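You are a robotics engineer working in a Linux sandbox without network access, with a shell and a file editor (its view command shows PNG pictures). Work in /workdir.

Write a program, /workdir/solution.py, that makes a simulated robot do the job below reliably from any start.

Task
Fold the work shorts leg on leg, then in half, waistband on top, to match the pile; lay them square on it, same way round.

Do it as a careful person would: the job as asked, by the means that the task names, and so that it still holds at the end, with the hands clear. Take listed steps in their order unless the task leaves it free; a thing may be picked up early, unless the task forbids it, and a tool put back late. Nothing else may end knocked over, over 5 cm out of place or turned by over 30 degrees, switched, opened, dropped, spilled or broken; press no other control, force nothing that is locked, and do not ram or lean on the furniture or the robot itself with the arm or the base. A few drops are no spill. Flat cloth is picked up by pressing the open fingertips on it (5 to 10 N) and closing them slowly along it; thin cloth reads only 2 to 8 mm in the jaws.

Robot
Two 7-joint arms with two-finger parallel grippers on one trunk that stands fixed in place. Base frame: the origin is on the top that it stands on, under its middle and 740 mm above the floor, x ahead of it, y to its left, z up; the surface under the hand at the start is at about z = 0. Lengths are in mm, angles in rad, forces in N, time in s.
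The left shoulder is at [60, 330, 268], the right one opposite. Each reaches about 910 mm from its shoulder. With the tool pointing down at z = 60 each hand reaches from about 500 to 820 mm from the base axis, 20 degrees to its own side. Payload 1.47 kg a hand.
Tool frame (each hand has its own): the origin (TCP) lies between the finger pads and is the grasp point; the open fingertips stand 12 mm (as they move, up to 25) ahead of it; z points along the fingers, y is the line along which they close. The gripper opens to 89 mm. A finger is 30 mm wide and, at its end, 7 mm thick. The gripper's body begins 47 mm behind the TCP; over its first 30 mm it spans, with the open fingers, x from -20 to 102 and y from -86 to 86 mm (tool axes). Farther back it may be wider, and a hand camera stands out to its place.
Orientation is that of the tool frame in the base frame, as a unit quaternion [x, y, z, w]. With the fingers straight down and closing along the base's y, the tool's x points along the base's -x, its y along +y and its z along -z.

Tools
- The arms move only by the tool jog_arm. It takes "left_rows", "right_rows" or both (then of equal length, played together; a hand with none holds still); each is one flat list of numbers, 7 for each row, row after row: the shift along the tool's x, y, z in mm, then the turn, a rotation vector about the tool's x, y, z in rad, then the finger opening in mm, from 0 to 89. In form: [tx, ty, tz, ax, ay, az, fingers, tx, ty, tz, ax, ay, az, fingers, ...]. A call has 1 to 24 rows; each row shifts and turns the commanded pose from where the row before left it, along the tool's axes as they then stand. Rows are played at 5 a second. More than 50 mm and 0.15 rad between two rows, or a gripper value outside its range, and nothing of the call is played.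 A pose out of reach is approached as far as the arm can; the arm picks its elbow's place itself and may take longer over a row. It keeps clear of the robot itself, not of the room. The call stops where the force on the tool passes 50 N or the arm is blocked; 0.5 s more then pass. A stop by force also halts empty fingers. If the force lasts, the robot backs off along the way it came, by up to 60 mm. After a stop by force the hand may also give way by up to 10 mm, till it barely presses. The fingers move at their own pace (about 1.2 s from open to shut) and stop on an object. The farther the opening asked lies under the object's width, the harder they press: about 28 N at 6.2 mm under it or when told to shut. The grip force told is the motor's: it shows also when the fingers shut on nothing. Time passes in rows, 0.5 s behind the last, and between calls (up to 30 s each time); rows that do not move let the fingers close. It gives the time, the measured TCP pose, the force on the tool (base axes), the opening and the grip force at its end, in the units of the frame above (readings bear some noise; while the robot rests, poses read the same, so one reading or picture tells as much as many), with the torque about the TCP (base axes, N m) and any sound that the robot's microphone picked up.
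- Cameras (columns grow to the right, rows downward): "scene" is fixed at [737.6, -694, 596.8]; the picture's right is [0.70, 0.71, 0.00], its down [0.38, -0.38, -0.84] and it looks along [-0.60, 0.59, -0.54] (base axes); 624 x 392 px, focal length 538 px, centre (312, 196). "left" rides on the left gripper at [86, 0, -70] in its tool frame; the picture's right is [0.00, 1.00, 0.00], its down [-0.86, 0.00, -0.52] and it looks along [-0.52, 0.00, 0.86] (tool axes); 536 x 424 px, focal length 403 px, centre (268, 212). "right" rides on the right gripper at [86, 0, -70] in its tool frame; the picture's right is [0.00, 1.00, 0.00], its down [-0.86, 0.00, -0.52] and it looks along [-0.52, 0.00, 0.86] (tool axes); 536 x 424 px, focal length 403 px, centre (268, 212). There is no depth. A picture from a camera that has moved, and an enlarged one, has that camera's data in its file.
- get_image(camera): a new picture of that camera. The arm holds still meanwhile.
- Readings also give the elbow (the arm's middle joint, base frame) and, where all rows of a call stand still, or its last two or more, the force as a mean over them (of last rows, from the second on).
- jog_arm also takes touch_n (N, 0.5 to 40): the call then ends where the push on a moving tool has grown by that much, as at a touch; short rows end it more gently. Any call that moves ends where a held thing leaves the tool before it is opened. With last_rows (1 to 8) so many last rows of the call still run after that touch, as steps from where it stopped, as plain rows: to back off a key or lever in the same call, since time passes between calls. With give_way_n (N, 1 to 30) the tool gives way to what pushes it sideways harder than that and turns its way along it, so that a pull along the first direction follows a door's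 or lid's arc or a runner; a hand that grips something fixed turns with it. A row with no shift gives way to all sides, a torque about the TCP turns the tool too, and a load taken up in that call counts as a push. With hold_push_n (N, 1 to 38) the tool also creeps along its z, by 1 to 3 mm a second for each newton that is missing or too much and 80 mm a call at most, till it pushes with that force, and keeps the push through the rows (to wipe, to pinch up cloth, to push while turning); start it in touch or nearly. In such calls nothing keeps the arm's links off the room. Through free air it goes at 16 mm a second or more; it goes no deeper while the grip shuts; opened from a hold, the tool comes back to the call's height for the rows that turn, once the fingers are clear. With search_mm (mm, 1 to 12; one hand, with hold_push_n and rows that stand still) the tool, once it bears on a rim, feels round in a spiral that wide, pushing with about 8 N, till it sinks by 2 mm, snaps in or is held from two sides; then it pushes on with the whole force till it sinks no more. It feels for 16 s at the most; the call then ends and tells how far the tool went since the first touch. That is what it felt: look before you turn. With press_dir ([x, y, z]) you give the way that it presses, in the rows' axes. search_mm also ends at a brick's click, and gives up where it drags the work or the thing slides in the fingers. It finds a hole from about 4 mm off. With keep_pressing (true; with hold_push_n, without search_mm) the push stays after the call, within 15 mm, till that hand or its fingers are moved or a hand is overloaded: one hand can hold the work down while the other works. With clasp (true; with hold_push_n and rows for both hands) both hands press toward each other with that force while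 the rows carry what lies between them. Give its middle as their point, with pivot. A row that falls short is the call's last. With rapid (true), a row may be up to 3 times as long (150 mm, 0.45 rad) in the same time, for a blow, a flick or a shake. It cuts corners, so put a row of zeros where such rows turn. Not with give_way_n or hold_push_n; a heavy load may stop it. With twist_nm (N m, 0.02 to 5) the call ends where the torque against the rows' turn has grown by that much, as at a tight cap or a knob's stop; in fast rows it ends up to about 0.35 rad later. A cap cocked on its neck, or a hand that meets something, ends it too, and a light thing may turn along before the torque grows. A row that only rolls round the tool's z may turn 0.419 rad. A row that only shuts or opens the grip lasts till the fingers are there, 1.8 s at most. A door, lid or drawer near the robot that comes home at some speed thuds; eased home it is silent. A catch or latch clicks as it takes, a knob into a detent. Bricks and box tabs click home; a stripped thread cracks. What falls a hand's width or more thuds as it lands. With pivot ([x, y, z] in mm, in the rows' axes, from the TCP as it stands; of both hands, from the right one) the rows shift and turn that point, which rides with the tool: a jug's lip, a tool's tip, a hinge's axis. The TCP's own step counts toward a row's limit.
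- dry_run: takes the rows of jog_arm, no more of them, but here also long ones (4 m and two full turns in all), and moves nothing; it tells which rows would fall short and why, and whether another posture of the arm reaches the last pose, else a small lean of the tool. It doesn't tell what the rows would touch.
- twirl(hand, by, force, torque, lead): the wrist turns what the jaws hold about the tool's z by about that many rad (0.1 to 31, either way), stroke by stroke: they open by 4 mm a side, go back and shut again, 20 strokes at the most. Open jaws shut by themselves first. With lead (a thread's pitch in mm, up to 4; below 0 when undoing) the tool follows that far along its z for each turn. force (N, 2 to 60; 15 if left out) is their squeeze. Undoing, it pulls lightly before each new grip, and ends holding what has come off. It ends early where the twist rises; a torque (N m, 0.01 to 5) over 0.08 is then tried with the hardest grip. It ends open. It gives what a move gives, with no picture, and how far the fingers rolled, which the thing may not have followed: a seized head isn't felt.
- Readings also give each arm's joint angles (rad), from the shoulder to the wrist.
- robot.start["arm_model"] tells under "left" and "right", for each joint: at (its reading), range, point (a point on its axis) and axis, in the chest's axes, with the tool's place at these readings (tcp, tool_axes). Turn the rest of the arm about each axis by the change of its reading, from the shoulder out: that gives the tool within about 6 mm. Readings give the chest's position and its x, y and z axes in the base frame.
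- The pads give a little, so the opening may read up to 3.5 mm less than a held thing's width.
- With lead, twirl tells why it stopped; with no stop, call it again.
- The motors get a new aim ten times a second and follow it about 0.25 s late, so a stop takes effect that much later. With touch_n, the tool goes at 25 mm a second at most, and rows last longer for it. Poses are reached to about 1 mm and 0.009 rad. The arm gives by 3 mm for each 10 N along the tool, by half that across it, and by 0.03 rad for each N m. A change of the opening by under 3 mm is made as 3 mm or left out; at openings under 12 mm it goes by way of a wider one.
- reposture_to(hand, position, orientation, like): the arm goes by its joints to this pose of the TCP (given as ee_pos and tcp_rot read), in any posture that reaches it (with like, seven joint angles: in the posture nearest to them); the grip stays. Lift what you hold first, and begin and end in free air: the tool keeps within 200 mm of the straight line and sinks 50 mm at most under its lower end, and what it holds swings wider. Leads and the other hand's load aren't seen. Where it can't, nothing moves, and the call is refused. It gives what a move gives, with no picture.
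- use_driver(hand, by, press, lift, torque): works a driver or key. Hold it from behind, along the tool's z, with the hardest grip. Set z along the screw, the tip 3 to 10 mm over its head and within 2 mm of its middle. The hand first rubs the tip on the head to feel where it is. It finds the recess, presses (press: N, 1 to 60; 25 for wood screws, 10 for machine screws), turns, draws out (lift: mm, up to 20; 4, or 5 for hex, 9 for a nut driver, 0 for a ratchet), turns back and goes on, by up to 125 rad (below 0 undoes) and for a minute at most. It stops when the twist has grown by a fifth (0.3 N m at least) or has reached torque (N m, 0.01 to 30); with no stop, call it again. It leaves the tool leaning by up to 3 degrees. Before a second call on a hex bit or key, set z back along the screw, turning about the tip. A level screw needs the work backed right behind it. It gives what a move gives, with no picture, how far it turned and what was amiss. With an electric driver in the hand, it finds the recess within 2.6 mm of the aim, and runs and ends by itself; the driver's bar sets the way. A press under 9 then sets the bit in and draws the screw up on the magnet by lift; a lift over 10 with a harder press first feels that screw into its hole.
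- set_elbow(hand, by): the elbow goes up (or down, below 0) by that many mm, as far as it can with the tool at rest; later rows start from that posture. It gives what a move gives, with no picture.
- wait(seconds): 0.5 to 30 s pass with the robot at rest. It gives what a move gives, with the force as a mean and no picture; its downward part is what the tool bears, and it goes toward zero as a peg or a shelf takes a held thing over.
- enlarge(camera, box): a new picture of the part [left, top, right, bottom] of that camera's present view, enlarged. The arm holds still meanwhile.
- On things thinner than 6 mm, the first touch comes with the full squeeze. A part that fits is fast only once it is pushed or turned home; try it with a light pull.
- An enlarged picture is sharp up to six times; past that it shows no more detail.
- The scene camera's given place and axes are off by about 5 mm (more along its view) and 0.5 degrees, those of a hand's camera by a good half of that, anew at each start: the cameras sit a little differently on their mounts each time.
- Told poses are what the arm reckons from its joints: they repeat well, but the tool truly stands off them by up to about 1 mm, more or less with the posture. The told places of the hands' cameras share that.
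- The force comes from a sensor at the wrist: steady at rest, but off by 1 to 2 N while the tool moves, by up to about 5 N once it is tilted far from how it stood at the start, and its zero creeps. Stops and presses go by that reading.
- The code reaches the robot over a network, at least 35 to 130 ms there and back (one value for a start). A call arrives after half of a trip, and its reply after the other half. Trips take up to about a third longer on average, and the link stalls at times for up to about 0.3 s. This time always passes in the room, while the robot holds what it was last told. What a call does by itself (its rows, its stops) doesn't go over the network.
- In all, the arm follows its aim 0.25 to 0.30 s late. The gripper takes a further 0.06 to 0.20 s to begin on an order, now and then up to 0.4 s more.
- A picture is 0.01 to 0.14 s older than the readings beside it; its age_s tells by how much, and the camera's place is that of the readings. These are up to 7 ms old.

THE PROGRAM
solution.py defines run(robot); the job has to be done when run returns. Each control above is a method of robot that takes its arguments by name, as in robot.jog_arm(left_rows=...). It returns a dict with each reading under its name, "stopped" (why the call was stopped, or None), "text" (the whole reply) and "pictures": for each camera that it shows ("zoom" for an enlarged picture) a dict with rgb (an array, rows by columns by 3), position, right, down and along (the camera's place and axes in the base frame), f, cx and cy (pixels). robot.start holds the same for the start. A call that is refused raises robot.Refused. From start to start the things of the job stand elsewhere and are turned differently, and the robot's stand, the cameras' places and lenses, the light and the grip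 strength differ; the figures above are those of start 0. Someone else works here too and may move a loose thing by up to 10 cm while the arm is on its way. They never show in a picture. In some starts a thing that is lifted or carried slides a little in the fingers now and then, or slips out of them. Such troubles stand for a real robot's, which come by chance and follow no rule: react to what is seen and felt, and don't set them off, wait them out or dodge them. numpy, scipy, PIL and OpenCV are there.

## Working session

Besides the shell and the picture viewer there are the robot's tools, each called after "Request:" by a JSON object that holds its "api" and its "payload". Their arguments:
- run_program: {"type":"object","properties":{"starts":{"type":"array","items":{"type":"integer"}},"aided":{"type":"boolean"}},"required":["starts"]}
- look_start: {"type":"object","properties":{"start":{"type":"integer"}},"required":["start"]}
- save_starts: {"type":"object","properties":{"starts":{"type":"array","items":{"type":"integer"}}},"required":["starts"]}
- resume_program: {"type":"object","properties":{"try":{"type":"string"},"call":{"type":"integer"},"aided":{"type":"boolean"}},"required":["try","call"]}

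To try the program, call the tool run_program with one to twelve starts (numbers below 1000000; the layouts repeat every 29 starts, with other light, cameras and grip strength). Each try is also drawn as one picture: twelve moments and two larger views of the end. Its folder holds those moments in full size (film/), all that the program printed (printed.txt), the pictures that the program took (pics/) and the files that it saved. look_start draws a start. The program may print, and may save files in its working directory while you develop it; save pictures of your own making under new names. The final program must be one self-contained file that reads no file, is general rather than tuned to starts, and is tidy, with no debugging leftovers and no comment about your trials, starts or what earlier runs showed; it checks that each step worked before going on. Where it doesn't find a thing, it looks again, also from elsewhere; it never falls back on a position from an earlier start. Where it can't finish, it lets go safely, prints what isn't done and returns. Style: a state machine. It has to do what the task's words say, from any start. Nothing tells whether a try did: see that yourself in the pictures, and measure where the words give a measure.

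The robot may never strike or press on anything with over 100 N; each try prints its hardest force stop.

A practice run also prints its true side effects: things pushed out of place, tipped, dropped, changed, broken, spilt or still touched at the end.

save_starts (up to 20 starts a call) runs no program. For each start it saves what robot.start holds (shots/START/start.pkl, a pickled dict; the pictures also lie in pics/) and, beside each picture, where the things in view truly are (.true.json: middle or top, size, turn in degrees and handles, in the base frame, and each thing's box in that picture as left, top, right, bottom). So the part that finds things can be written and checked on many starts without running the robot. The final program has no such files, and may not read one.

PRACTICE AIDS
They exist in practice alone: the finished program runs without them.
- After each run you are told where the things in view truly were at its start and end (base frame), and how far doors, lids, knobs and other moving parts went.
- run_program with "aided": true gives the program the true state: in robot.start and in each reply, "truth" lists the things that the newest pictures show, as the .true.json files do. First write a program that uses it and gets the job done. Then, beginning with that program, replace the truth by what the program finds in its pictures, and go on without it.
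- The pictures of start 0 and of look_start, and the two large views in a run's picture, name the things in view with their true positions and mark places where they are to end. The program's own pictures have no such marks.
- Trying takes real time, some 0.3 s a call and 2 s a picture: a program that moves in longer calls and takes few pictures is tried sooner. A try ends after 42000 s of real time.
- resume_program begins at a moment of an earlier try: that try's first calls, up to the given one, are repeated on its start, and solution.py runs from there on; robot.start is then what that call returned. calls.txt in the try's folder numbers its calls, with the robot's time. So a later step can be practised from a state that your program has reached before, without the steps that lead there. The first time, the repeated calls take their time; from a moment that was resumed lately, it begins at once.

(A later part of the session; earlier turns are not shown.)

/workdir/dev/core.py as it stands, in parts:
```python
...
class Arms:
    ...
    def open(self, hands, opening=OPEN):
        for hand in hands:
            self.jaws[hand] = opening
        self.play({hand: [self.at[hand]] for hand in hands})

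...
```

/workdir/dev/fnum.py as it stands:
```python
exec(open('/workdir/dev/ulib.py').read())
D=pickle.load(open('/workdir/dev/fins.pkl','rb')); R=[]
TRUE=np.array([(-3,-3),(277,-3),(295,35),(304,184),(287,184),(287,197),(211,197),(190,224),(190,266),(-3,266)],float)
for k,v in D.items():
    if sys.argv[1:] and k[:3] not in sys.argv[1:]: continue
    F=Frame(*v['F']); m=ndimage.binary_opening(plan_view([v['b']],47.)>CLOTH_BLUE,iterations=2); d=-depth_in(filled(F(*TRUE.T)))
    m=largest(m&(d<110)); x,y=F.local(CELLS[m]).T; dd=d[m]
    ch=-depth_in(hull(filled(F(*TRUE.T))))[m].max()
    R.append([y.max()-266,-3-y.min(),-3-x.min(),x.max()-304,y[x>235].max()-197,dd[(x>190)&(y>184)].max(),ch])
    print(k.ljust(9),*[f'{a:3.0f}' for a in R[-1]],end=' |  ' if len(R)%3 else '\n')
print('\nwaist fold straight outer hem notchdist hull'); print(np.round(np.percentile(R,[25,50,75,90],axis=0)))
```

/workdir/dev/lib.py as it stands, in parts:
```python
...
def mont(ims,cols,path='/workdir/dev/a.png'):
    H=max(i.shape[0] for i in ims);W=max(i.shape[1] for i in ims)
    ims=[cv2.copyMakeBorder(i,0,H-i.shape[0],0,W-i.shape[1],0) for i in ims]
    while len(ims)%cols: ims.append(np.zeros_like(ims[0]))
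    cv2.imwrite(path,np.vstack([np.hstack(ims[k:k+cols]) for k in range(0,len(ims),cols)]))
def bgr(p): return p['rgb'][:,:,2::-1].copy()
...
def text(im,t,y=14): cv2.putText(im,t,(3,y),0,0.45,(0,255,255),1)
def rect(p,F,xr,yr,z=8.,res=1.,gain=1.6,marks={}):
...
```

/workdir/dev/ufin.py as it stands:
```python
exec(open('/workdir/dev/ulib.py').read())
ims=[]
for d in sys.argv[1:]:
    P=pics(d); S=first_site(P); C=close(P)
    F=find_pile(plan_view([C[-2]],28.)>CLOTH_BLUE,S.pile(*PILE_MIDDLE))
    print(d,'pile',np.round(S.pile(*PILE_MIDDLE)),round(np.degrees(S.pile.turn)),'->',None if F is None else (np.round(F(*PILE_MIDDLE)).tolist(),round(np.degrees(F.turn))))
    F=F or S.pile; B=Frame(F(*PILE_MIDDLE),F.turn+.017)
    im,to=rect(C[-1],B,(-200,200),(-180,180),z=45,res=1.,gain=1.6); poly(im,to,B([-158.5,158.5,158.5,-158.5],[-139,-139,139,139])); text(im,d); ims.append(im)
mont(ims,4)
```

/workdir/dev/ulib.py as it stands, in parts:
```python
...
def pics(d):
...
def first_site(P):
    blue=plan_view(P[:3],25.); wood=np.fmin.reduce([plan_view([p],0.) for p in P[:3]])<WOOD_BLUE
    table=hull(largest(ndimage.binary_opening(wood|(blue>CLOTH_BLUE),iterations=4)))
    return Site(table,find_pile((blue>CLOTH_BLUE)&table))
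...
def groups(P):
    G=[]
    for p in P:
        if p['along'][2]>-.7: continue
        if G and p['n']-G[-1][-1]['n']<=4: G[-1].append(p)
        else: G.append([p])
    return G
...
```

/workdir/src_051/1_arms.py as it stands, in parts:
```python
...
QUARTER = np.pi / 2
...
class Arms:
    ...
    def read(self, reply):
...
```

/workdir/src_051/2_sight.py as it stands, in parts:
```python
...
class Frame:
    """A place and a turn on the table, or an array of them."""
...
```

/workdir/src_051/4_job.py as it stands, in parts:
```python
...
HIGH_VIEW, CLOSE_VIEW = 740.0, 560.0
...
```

Request:
{"api": "run_program", "payload": {"starts": [2000,2003,2004,2008,2009,2010,2013,2018,2019,2021,2023,2027]}}

```text
start 2000: the program ran to its end; ended at 1833 s after 769 calls; force stops 0; side effects: none; picture: runs/051_start2000/film.png
truly, at the start (base frame, mm): blue work shorts middle [222.0, -17.0, 27.0], its own corners (two of the hem, then the upper outer ends) [[227.0, 40.0, 2.0], [130.0, -38.0, 1.0], [175.0, -2.0, 13.0], [170.0, 55.0, 1.0]], the middle of its top edge [94.0, -80.0, 33.0], 24% lying open; folded work shorts middle [528.0, 390.0, 24.0], turned 60.0 degrees; folded work shorts middle [539.0, 374.0, 8.0], turned 57.0 degrees
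truly, at the end (base frame, mm): blue work shorts middle [523.0, 370.0, 45.0], its own corners (two of the hem, then the upper outer ends) [[552.0, 530.0, 41.0], [597.0, 519.0, 39.0], [452.0, 495.0, 57.0], [422.0, 474.0, 49.0]], the middle of its top edge [338.0, 355.0, 48.0], 30% lying open
halve: the legs don't lie on each other
halve: the legs don't lie on each other
hang: the cloth left the left hand
hang: the cloth left the left hand
hang: the cloth left the left hand
hang: the cloth left the left hand
hang: the cloth left the right hand
hang: the cloth left the right hand
check: the hems or the waistband are off those of the pile
Done: the shorts lie folded on the pile.

start 2003: the program ran to its end; ended at 593 s after 239 calls; force stops 0; side effects: none; picture: runs/051_start2003/film.png
truly, at the start (base frame, mm): blue work shorts middle [241.0, -52.0, 27.0], its own corners (two of the hem, then the upper outer ends) [[227.0, 4.0, 2.0], [160.0, -101.0, 1.0], [191.0, -52.0, 13.0], [169.0, 0.0, 1.0]], the middle of its top edge [139.0, -152.0, 33.0], 24% lying open; folded work shorts middle [500.0, 425.0, 24.0], turned 46.0 degrees; folded work shorts middle [515.0, 414.0, 8.0], turned 44.0 degrees
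truly, at the end (base frame, mm): blue work shorts middle [489.0, 399.0, 45.0], its own corners (two of the hem, then the upper outer ends) [[525.0, 567.0, 39.0], [558.0, 521.0, 33.0], [445.0, 543.0, 35.0], [426.0, 493.0, 51.0]], the middle of its top edge [311.0, 427.0, 45.0], 29% lying open; folded work shorts middle [500.0, 425.0, 24.0], turned 46.0 degrees
check: the hems or the waistband are off those of the pile
Done: the shorts lie folded on the pile.

start 2004: the program ran to its end; ended at 339 s after 136 calls; force stops 0; side effects: none; picture: runs/051_start2004/film.png
truly, at the start (base frame, mm): blue work shorts middle [293.0, -414.0, 27.0], its own corners (two of the hem, then the upper outer ends) [[253.0, -373.0, 1.0], [247.0, -496.0, 1.0], [249.0, -440.0, 13.0], [204.0, -405.0, 1.0]], the middle of its top edge [255.0, -552.0, 34.0], 24% lying open; folded work shorts middle [257.0, 71.0, 24.0], turned 110.0 degrees; folded work shorts middle [280.0, 66.0, 8.0], turned 108.0 degrees
truly, at the end (base frame, mm): blue work shorts middle [285.0, 64.0, 44.0], its own corners (two of the hem, then the upper outer ends) [[202.0, 195.0, 33.0], [172.0, 201.0, 42.0], [128.0, 64.0, 50.0], [140.0, 86.0, 54.0]], the middle of its top edge [171.0, -98.0, 58.0], 30% lying open
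hang: the cloth left the right hand
hang: a hand did not get to its place
Done: the shorts lie folded on the pile.

start 2008: the program ran to its end; ended at 290 s after 113 calls; force stops 0; side effects: none; picture: runs/051_start2008/film.png
truly, at the start (base frame, mm): blue work shorts middle [261.0, 10.0, 27.0], its own corners (two of the hem, then the upper outer ends) [[258.0, 68.0, 1.0], [172.0, -22.0, 1.0], [211.0, 20.0, 13.0], [200.0, 76.0, 1.0]], the middle of its top edge [142.0, -68.0, 33.0], 24% lying open; folded work shorts middle [504.0, 399.0, 24.0], turned 32.0 degrees; folded work shorts middle [504.0, 381.0, 8.0], turned 29.0 degrees
truly, at the end (base frame, mm): blue work shorts middle [494.0, 378.0, 43.0], its own corners (two of the hem, then the upper outer ends) [[614.0, 495.0, 34.0], [591.0, 524.0, 39.0], [480.0, 518.0, 47.0], [464.0, 503.0, 75.0]], the middle of its top edge [309.0, 442.0, 48.0], 30% lying open; folded work shorts middle [504.0, 399.0, 24.0], turned 32.0 degrees
Done: the shorts lie folded on the pile.

start 2009: the program ran to its end; ended at 331 s after 135 calls; force stops 0; side effects: none; picture: runs/051_start2009/film.png
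truly, at the start (base frame, mm): blue work shorts middle [309.0, -142.0, 27.0], its own corners (two of the hem, then the upper outer ends) [[283.0, -90.0, 1.0], [243.0, -208.0, 1.0], [261.0, -153.0, 13.0], [227.0, -109.0, 1.0]], the middle of its top edge [235.0, -263.0, 33.0], 24% lying open; folded work shorts middle [299.0, 250.0, 24.0], turned 82.0 degrees; folded work shorts middle [316.0, 241.0, 8.0], turned 80.0 degrees
truly, at the end (base frame, mm): blue work shorts middle [306.0, 238.0, 44.0], its own corners (two of the hem, then the upper outer ends) [[292.0, 414.0, 36.0], [238.0, 395.0, 45.0], [173.0, 315.0, 44.0], [189.0, 311.0, 57.0]], the middle of its top edge [136.0, 142.0, 54.0], 30% lying open
Done: the shorts lie folded on the pile.

start 2010: the program ran to its end; ended at 322 s after 121 calls; force stops 0; side effects: none; picture: runs/051_start2010/film.png
truly, at the start (base frame, mm): blue work shorts middle [292.0, -157.0, 27.0], its own corners (two of the hem, then the upper outer ends) [[267.0, -106.0, 1.0], [224.0, -222.0, 1.0], [243.0, -168.0, 13.0], [211.0, -122.0, 1.0]], the middle of its top edge [214.0, -277.0, 34.0], 24% lying open; folded work shorts middle [284.0, 233.0, 24.0], turned 89.0 degrees; folded work shorts middle [304.0, 232.0, 8.0], turned 86.0 degrees
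truly, at the end (base frame, mm): blue work shorts middle [300.0, 216.0, 44.0], its own corners (two of the hem, then the upper outer ends) [[293.0, 356.0, 34.0], [222.0, 383.0, 40.0], [151.0, 270.0, 39.0], [167.0, 270.0, 60.0]], the middle of its top edge [140.0, 91.0, 51.0], 30% lying open
Done: the shorts lie folded on the pile.

start 2013: the program ran to its end; ended at 2518 s after 1045 calls; force stops 0; side effects: none; picture: runs/051_start2013/film.png
truly, at the start (base frame, mm): blue work shorts middle [188.0, 22.0, 27.0], its own corners (two of the hem, then the upper outer ends) [[175.0, 78.0, 2.0], [106.0, -25.0, 1.0], [137.0, 23.0, 13.0], [117.0, 75.0, 1.0]], the middle of its top edge [85.0, -76.0, 33.0], 24% lying open; folded work shorts middle [530.0, 463.0, 24.0], turned 45.0 degrees; folded work shorts middle [546.0, 451.0, 8.0], turned 43.0 degrees
truly, at the end (base frame, mm): blue work shorts middle [519.0, 442.0, 46.0], its own corners (two of the hem, then the upper outer ends) [[614.0, 570.0, 33.0], [559.0, 602.0, 38.0], [448.0, 545.0, 40.0], [460.0, 576.0, 69.0]], the middle of its top edge [325.0, 468.0, 53.0], 30% lying open; folded work shorts middle [530.0, 463.0, 24.0], turned 46.0 degrees
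hang: the cloth left the left hand
halve: the legs don't lie on each other
halve: the legs don't lie on each other
check: the shorts stick out over the pile
halve: the legs don't lie on each other
halve: the legs don't lie on each other
halve: the legs don't lie on each other
hang: the cloth left the left hand
Done: the shorts lie folded on the pile.

start 2018: the program ran to its end; ended at 280 s after 115 calls; force stops 0; side effects: none; picture: runs/051_start2018/film.png
truly, at the start (base frame, mm): blue work shorts middle [288.0, -98.0, 27.0], its own corners (two of the hem, then the upper outer ends) [[255.0, -51.0, 2.0], [230.0, -172.0, 1.0], [241.0, -116.0, 13.0], [202.0, -75.0, 1.0]], the middle of its top edge [230.0, -228.0, 34.0], 24% lying open; folded work shorts middle [317.0, 421.0, 24.0], turned 91.0 degrees
truly, at the end (base frame, mm): blue work shorts middle [335.0, 408.0, 43.0], its own corners (two of the hem, then the upper outer ends) [[295.0, 569.0, 34.0], [282.0, 559.0, 55.0], [186.0, 460.0, 57.0], [208.0, 462.0, 61.0]], the middle of its top edge [180.0, 281.0, 55.0], 29% lying open; folded work shorts middle [317.0, 421.0, 24.0], turned 91.0 degrees; folded work shorts middle [336.0, 423.0, 8.0], turned 88.0 degrees
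Done: the shorts lie folded on the pile.

start 2019: the program ran to its end; ended at 305 s after 124 calls; force stops 0; side effects: none; picture: runs/051_start2019/film.png
truly, at the start (base frame, mm): blue work shorts middle [385.0, -166.0, 27.0], its own corners (two of the hem, then the upper outer ends) [[337.0, -134.0, 1.0], [359.0, -257.0, 1.0], [348.0, -200.0, 13.0], [297.0, -177.0, 1.0]], the middle of its top edge [379.0, -308.0, 34.0], 24% lying open; folded work shorts middle [307.0, 305.0, 24.0], turned 109.0 degrees; folded work shorts middle [329.0, 300.0, 8.0], turned 106.0 degrees
truly, at the end (base frame, mm): blue work shorts middle [333.0, 294.0, 45.0], its own corners (two of the hem, then the upper outer ends) [[275.0, 445.0, 33.0], [211.0, 426.0, 36.0], [190.0, 293.0, 40.0], [179.0, 291.0, 46.0]], the middle of its top edge [230.0, 116.0, 51.0], 31% lying open; folded work shorts middle [307.0, 305.0, 24.0], turned 109.0 degrees
Done: the shorts lie folded on the pile.

start 2021: the program ran to its end; ended at 292 s after 117 calls; force stops 0; side effects: none; picture: runs/051_start2021/film.png
truly, at the start (base frame, mm): blue work shorts middle [350.0, -166.0, 27.0], its own corners (two of the hem, then the upper outer ends) [[321.0, -115.0, 2.0], [285.0, -234.0, 1.0], [301.0, -179.0, 13.0], [266.0, -134.0, 1.0]], the middle of its top edge [278.0, -289.0, 33.0], 24% lying open; folded work shorts middle [286.0, 250.0, 24.0], turned 89.0 degrees; folded work shorts middle [306.0, 250.0, 8.0], turned 86.0 degrees
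truly, at the end (base frame, mm): blue work shorts middle [309.0, 238.0, 43.0], its own corners (two of the hem, then the upper outer ends) [[288.0, 407.0, 26.0], [243.0, 388.0, 43.0], [162.0, 292.0, 50.0], [179.0, 317.0, 46.0]], the middle of its top edge [141.0, 128.0, 57.0], 31% lying open
Done: the shorts lie folded on the pile.

start 2023: the program ran to its end; ended at 402 s after 173 calls; force stops 0; side effects: none; picture: runs/051_start2023/film.png
truly, at the start (base frame, mm): blue work shorts middle [147.0, -56.0, 27.0], its own corners (two of the hem, then the upper outer ends) [[142.0, 2.0, 2.0], [60.0, -92.0, 1.0], [97.0, -48.0, 13.0], [84.0, 7.0, 1.0]], the middle of its top edge [32.0, -140.0, 33.0], 24% lying open
truly, at the end (base frame, mm): blue work shorts middle [556.0, 328.0, 44.0], its own corners (two of the hem, then the upper outer ends) [[585.0, 487.0, 47.0], [638.0, 460.0, 46.0], [487.0, 480.0, 54.0], [495.0, 476.0, 38.0]], the middle of its top edge [363.0, 362.0, 41.0], 30% lying open
Done: the shorts lie folded on the pile.

start 2027: the program ran to its end; ended at 348 s after 137 calls; force stops 0; side effects: none; picture: runs/051_start2027/film.png
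truly, at the start (base frame, mm): blue work shorts middle [382.0, -359.0, 27.0], its own corners (two of the hem, then the upper outer ends) [[356.0, -308.0, 1.0], [316.0, -426.0, 1.0], [334.0, -371.0, 13.0], [300.0, -326.0, 1.0]], the middle of its top edge [308.0, -481.0, 33.0], 24% lying open; folded work shorts middle [255.0, 54.0, 24.0], turned 78.0 degrees; folded work shorts middle [268.0, 42.0, 8.0], turned 75.0 degrees
truly, at the end (base frame, mm): blue work shorts middle [269.0, 38.0, 44.0], its own corners (two of the hem, then the upper outer ends) [[256.0, 199.0, 49.0], [314.0, 186.0, 35.0], [144.0, 142.0, 37.0], [112.0, 109.0, 50.0]], the middle of its top edge [82.0, -33.0, 45.0], 32% lying open
Done: the shorts lie folded on the pile.
```

```bash
cd /workdir && cp solution.py solution_051.py; python3 dev/fins.py 051 >/dev/null; python3 dev/fnum.py 051; python3 dev/ufin.py $(cd runs; ls -d 051_*) >/dev/null
```

```text
051_2000a   1  -2  -6  -1  41  39 -134 |  051_2000b  11   1  -2  -3   1  12 -133 |  051_2003a   2  -3   8  -9  49  47 -133
051_2003b  -1  -3   4  -6  19  19 -133 |  051_2004    5  17  -4   0  -3  16 -134 |  051_2008    0   4  -5   4  18  18 -134
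051_2009   12   3  -6   7  18  21 -137 |  051_2010    6   2  -3  -3   7   9 -137 |  051_2013a  23  -0  -4  -8  -0  19 -133
051_2013b  13   2  -4 -10  12  13 -133 |  051_2018    6   3  -9   4  -3   8 -135 |  051_2019   -3   6  -1   4  -4   2 -135
051_2021    8  15  -4  11   0  23 -135 |  051_2023    8   9  -7  -1   0  13 -135 |  051_2027   20  12  -4  15  -3  25 -137

waist fold straight outer hem notchdist hull
[[   2.    0.   -5.   -5.   -1.   13. -135.]
 [   6.    3.   -4.   -1.    1.   18. -134.]
 [  11.    8.   -3.    4.   18.   22. -133.]
 [  17.   14.    2.    9.   33.   33. -133.]]
```

View /workdir/dev/a.png

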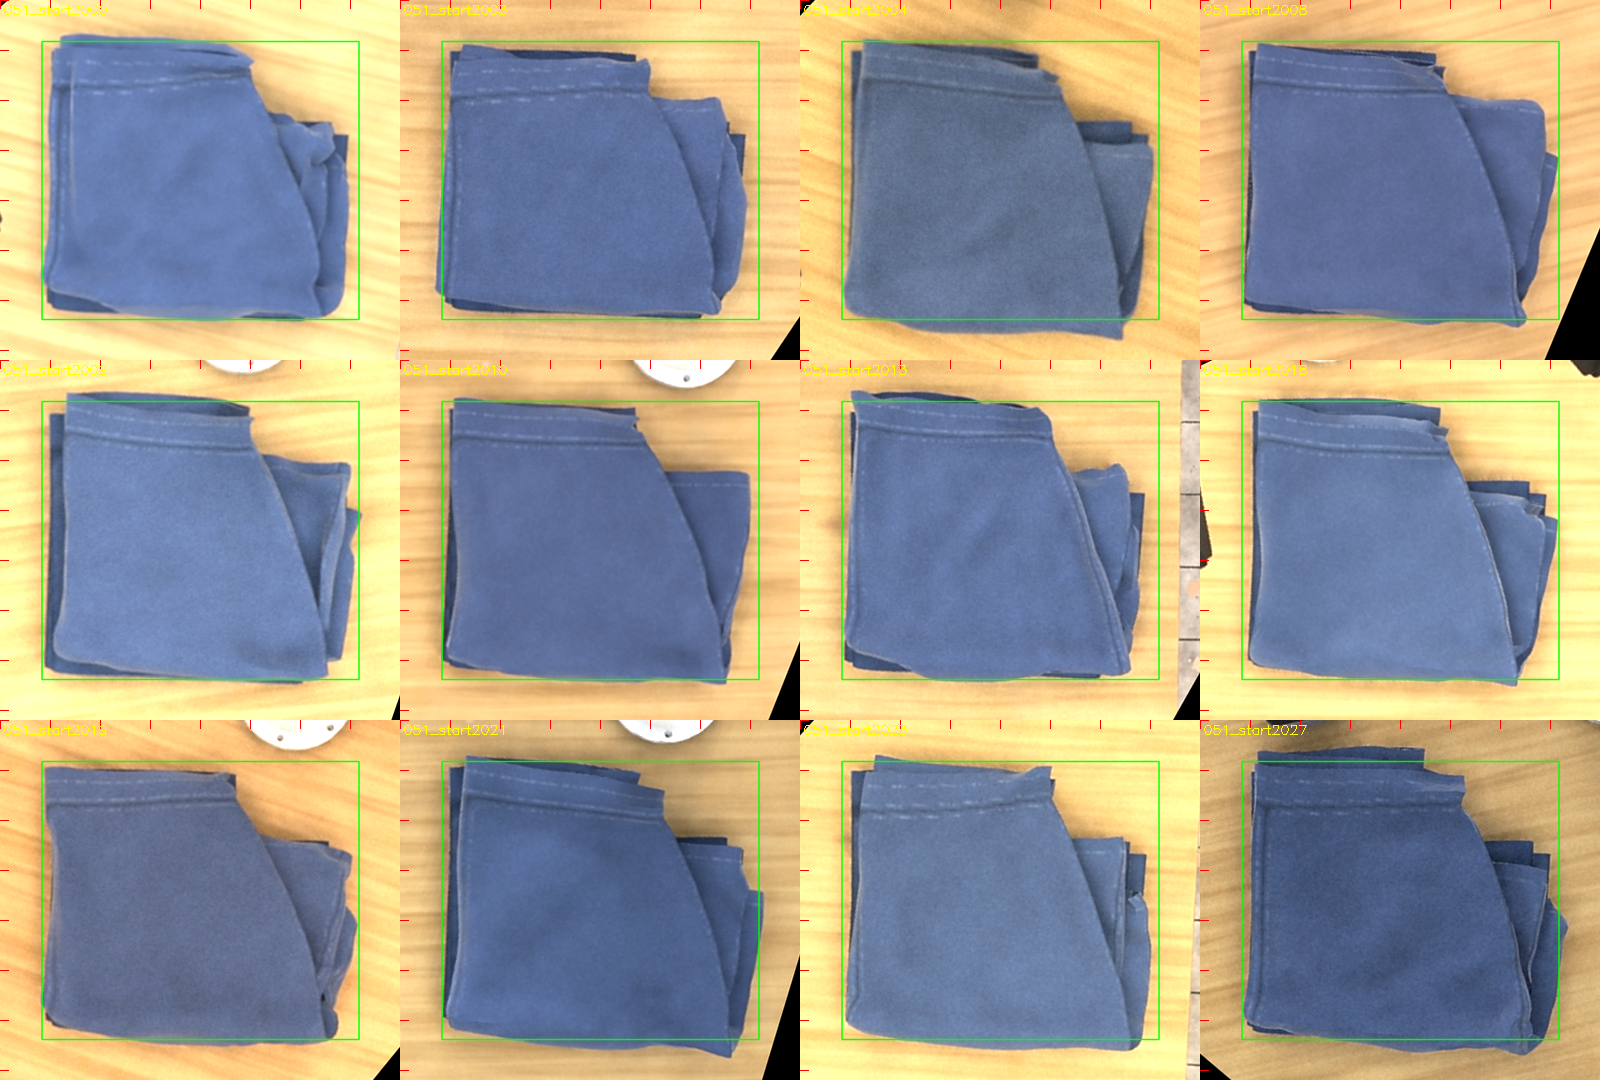

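```bash
cd /workdir; cat dev/useq.py; cat > dev/ulegs2.py <<'E'
exec(open('/workdir/dev/ulib.py').read())
ims=[]
for d in sys.argv[1:]:
    P=pics(d); S=first_site(P); G=groups(P)
    for k,g in enumerate(G):
        L=[p for p in g if abs(p['position'][2]-CLOSE_VIEW-60)<15]
        if not L: continue
        for p in (G[k-1][0],L[0]):
            im,to=rect(p,Frame(np.zeros(2),-QUARTER),(-520,330),(0,800),z=8,res=3.,gain=1.3); text(im,f"{d[9:]} {p['n']}"); ims.append(im)
mont(ims,6)
E
python3 dev/ulegs2.py 051_start2013 051_start2000
```

```text
exec(open('/workdir/dev/ulib.py').read())
ims=[]
for d in sys.argv[1:]:
    P=[p for p in pics(d) if p['along'][2]<-.7]; G=[]
    for p in P:
        if G and p['n']-G[-1][-1]['n']<=4: G[-1].append(p)
        else: G.append([p])
    for g in G[1:]:
        F=Frame((0,0),-QUARTER); im=None
        for p in g[::-1] if abs(g[0]['position'][2]-560)<20 else g:
            q=dict(p); q['rgb']=p['rgb']*~np.isnan(blueness(p))[...,None]
            a,_=rect(q,F,(-560,720),(20,740),res=5.,gain=1.5)
            im=a if im is None else np.where(cv2.erode((im.sum(-1)>0).astype(np.uint8),np.ones((3,3)))[...,None]>0,im,a)
        text(im,f"{d[9:]} #{g[0]['n']}"); ims.append(im)
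mont(ims,6)
```

View /workdir/dev/a.png

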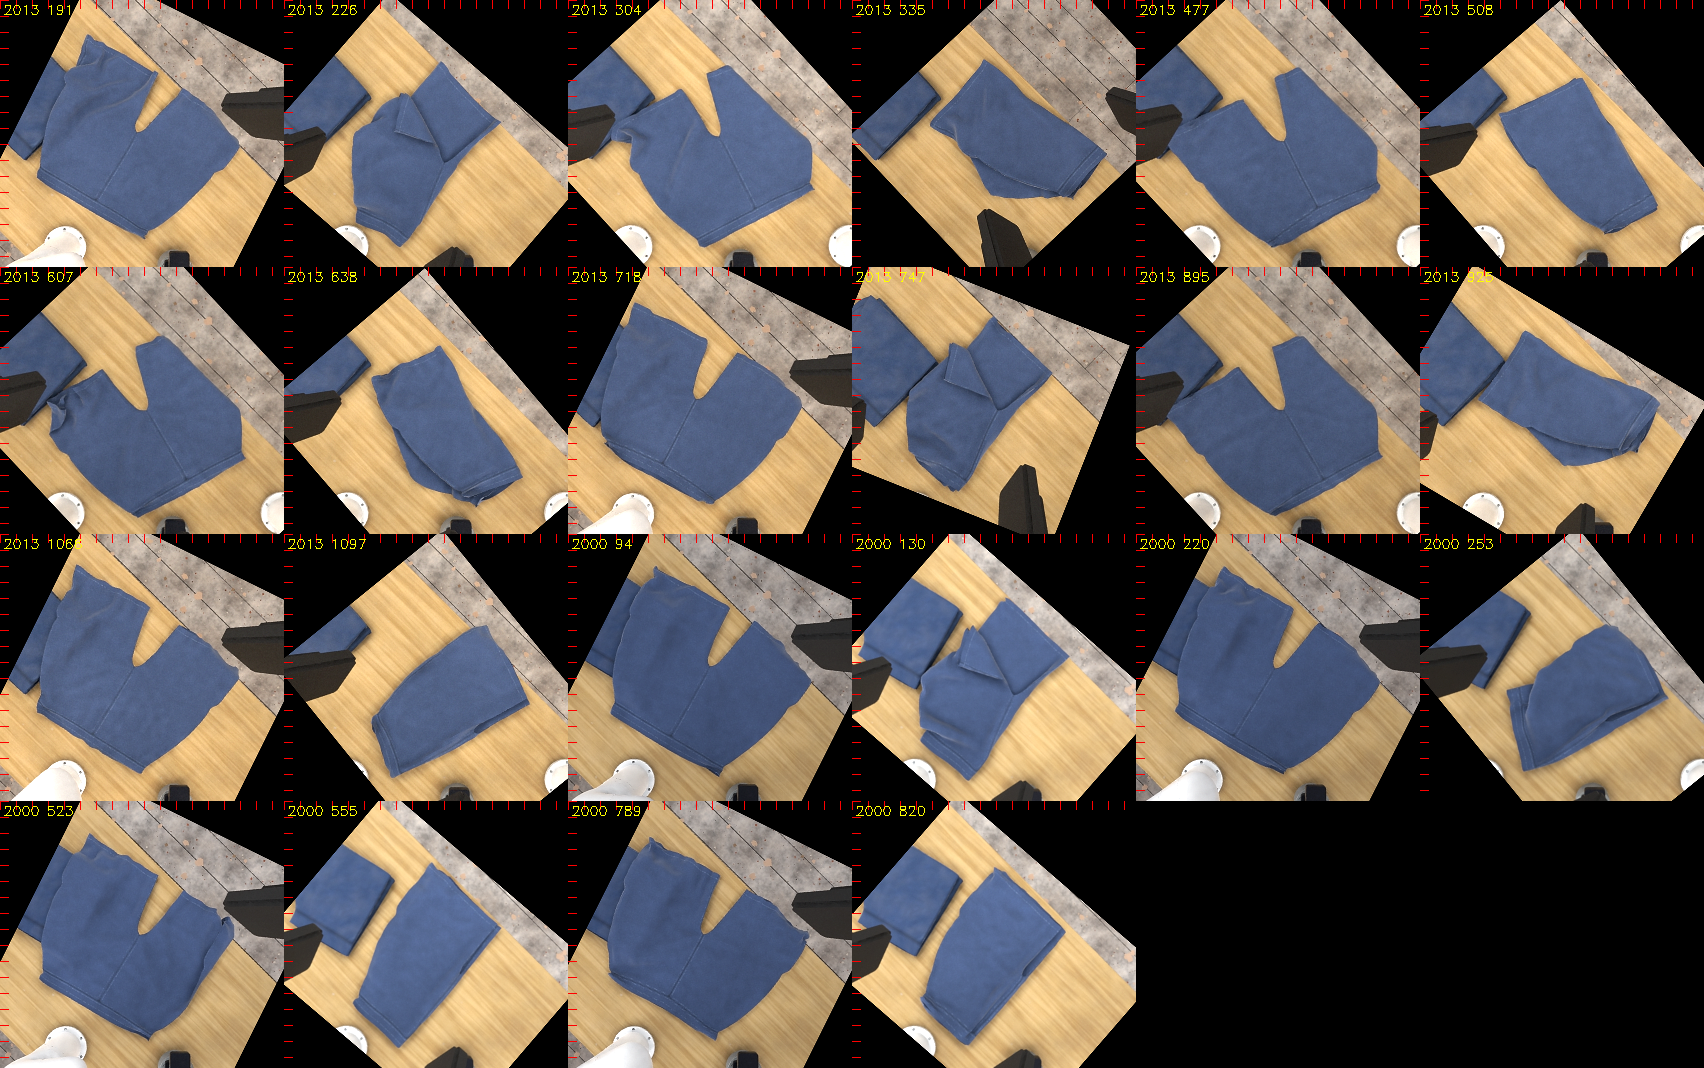

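```bash
cd /workdir && sed -n 205,212p runs/051_start2013/calls.txt | cut -c1-200; ls runs/051_start2013/pics | head -5; cat > dev/uone.py <<'E'
exec(open('/workdir/dev/ulib.py').read())
ims=[]
for a in sys.argv[1:]:
    d,ns=a.split(':'); P=pics(d)
    for n in ns.split(','):
        p=[p for p in P if p['n']==int(n)][0]; im=np.clip(bgr(p)*1.7,0,255).astype(np.uint8); text(im,f'{d[9:]} {n}'); ims.append(im)
mont(ims,3)
E
python3 dev/uone.py 051_start2013:335,638,925,895,508 051_start2000:253; grep -h -A8 "^FOLD_LEGS" runs/04[25]_*/say.txt runs/037_*/say.txt | grep -E "shut|laid|FOLD" | sed -E 's/#[0-9]+ t[0-9]+//; s/ g[0-9]+ F[0-9]+//g; s/[lr]-?[0-9]+,-?[0-9]+,[0-9]+ w//g' | tr -d '\n' | sed 's/FOLD_LEGS/;/g; s/  */ /g; s/shut//g; s/laid/>/g'
```

```text
205 493.8 s get_image
206 495.0 s jog_arm
207 495.0 s get_image
208 497.9 s jog_arm
209 500.9 s jog_arm
210 506.6 s jog_arm
211 512.2 s jog_arm
212 514.1 s jog_arm
000_left.json
000_left.png
000_right.json
000_right.png
000_scene.json
;  8.8 11.6;  4.1 5.2 > 4.1 5.2;  7.2 11.2;  3.8 7.7 > 3.8 6.4;  3.8 6.4 > 3.8 6.4;  4.9 4.3 > 4.9 4.0;  6.7 4.8 > 6.0 4.3;  11.9 5.3 > 11.2 5.0;  9.2 5.0;  3.6 5.9;  4.8 7.6 > 4.8 7.2;  4.8 9.2 > 4.0 8.0;  3.9 9.9;  4.0 4.3 > 4.0 4.3;  4.1 2.4 > 4.1 2.4;  8.9 7.2;  3.9 8.2;  4.0 4.9 > 4.0 4.3;  4.0 5.2;  8.1 11.2;  3.8 7.7;  5.5 4.1 > 5.2 4.4;  6.7 4.1 > 6.3 4.1;  7.2 11.2;  8.1 3.7 > 7.8 3.7;  3.6 6.7 > 4.1 5.5;  4.8 3.9 > 4.8 3.9;  4.4 10.0;  3.6 7.2 > 4.0 6.0;  4.0 7.2;  6.4 F7 4.0 F7 > 6.0 F1 4.0 F2;  6.4 F8 8.7 F6;  5.9 F7 12.3 F7;  6.5 F7 4.0 F7;  8.4 F7 12.5 F8;  8.0 F8 4.3 F7;  6.0 F7 7.7 F7;  6.5 F7 4.3 F8;  6.5 F8 8.4 F5;  ;  4.1 F7 8.2 F7;  6.5 F9 4.5 F7 > 6.5 F2 4.5 F1;  4.0 F7 8.8 F11 > 4.4 F2 7.9 F1;  12.3 F8 7.5 F8
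```

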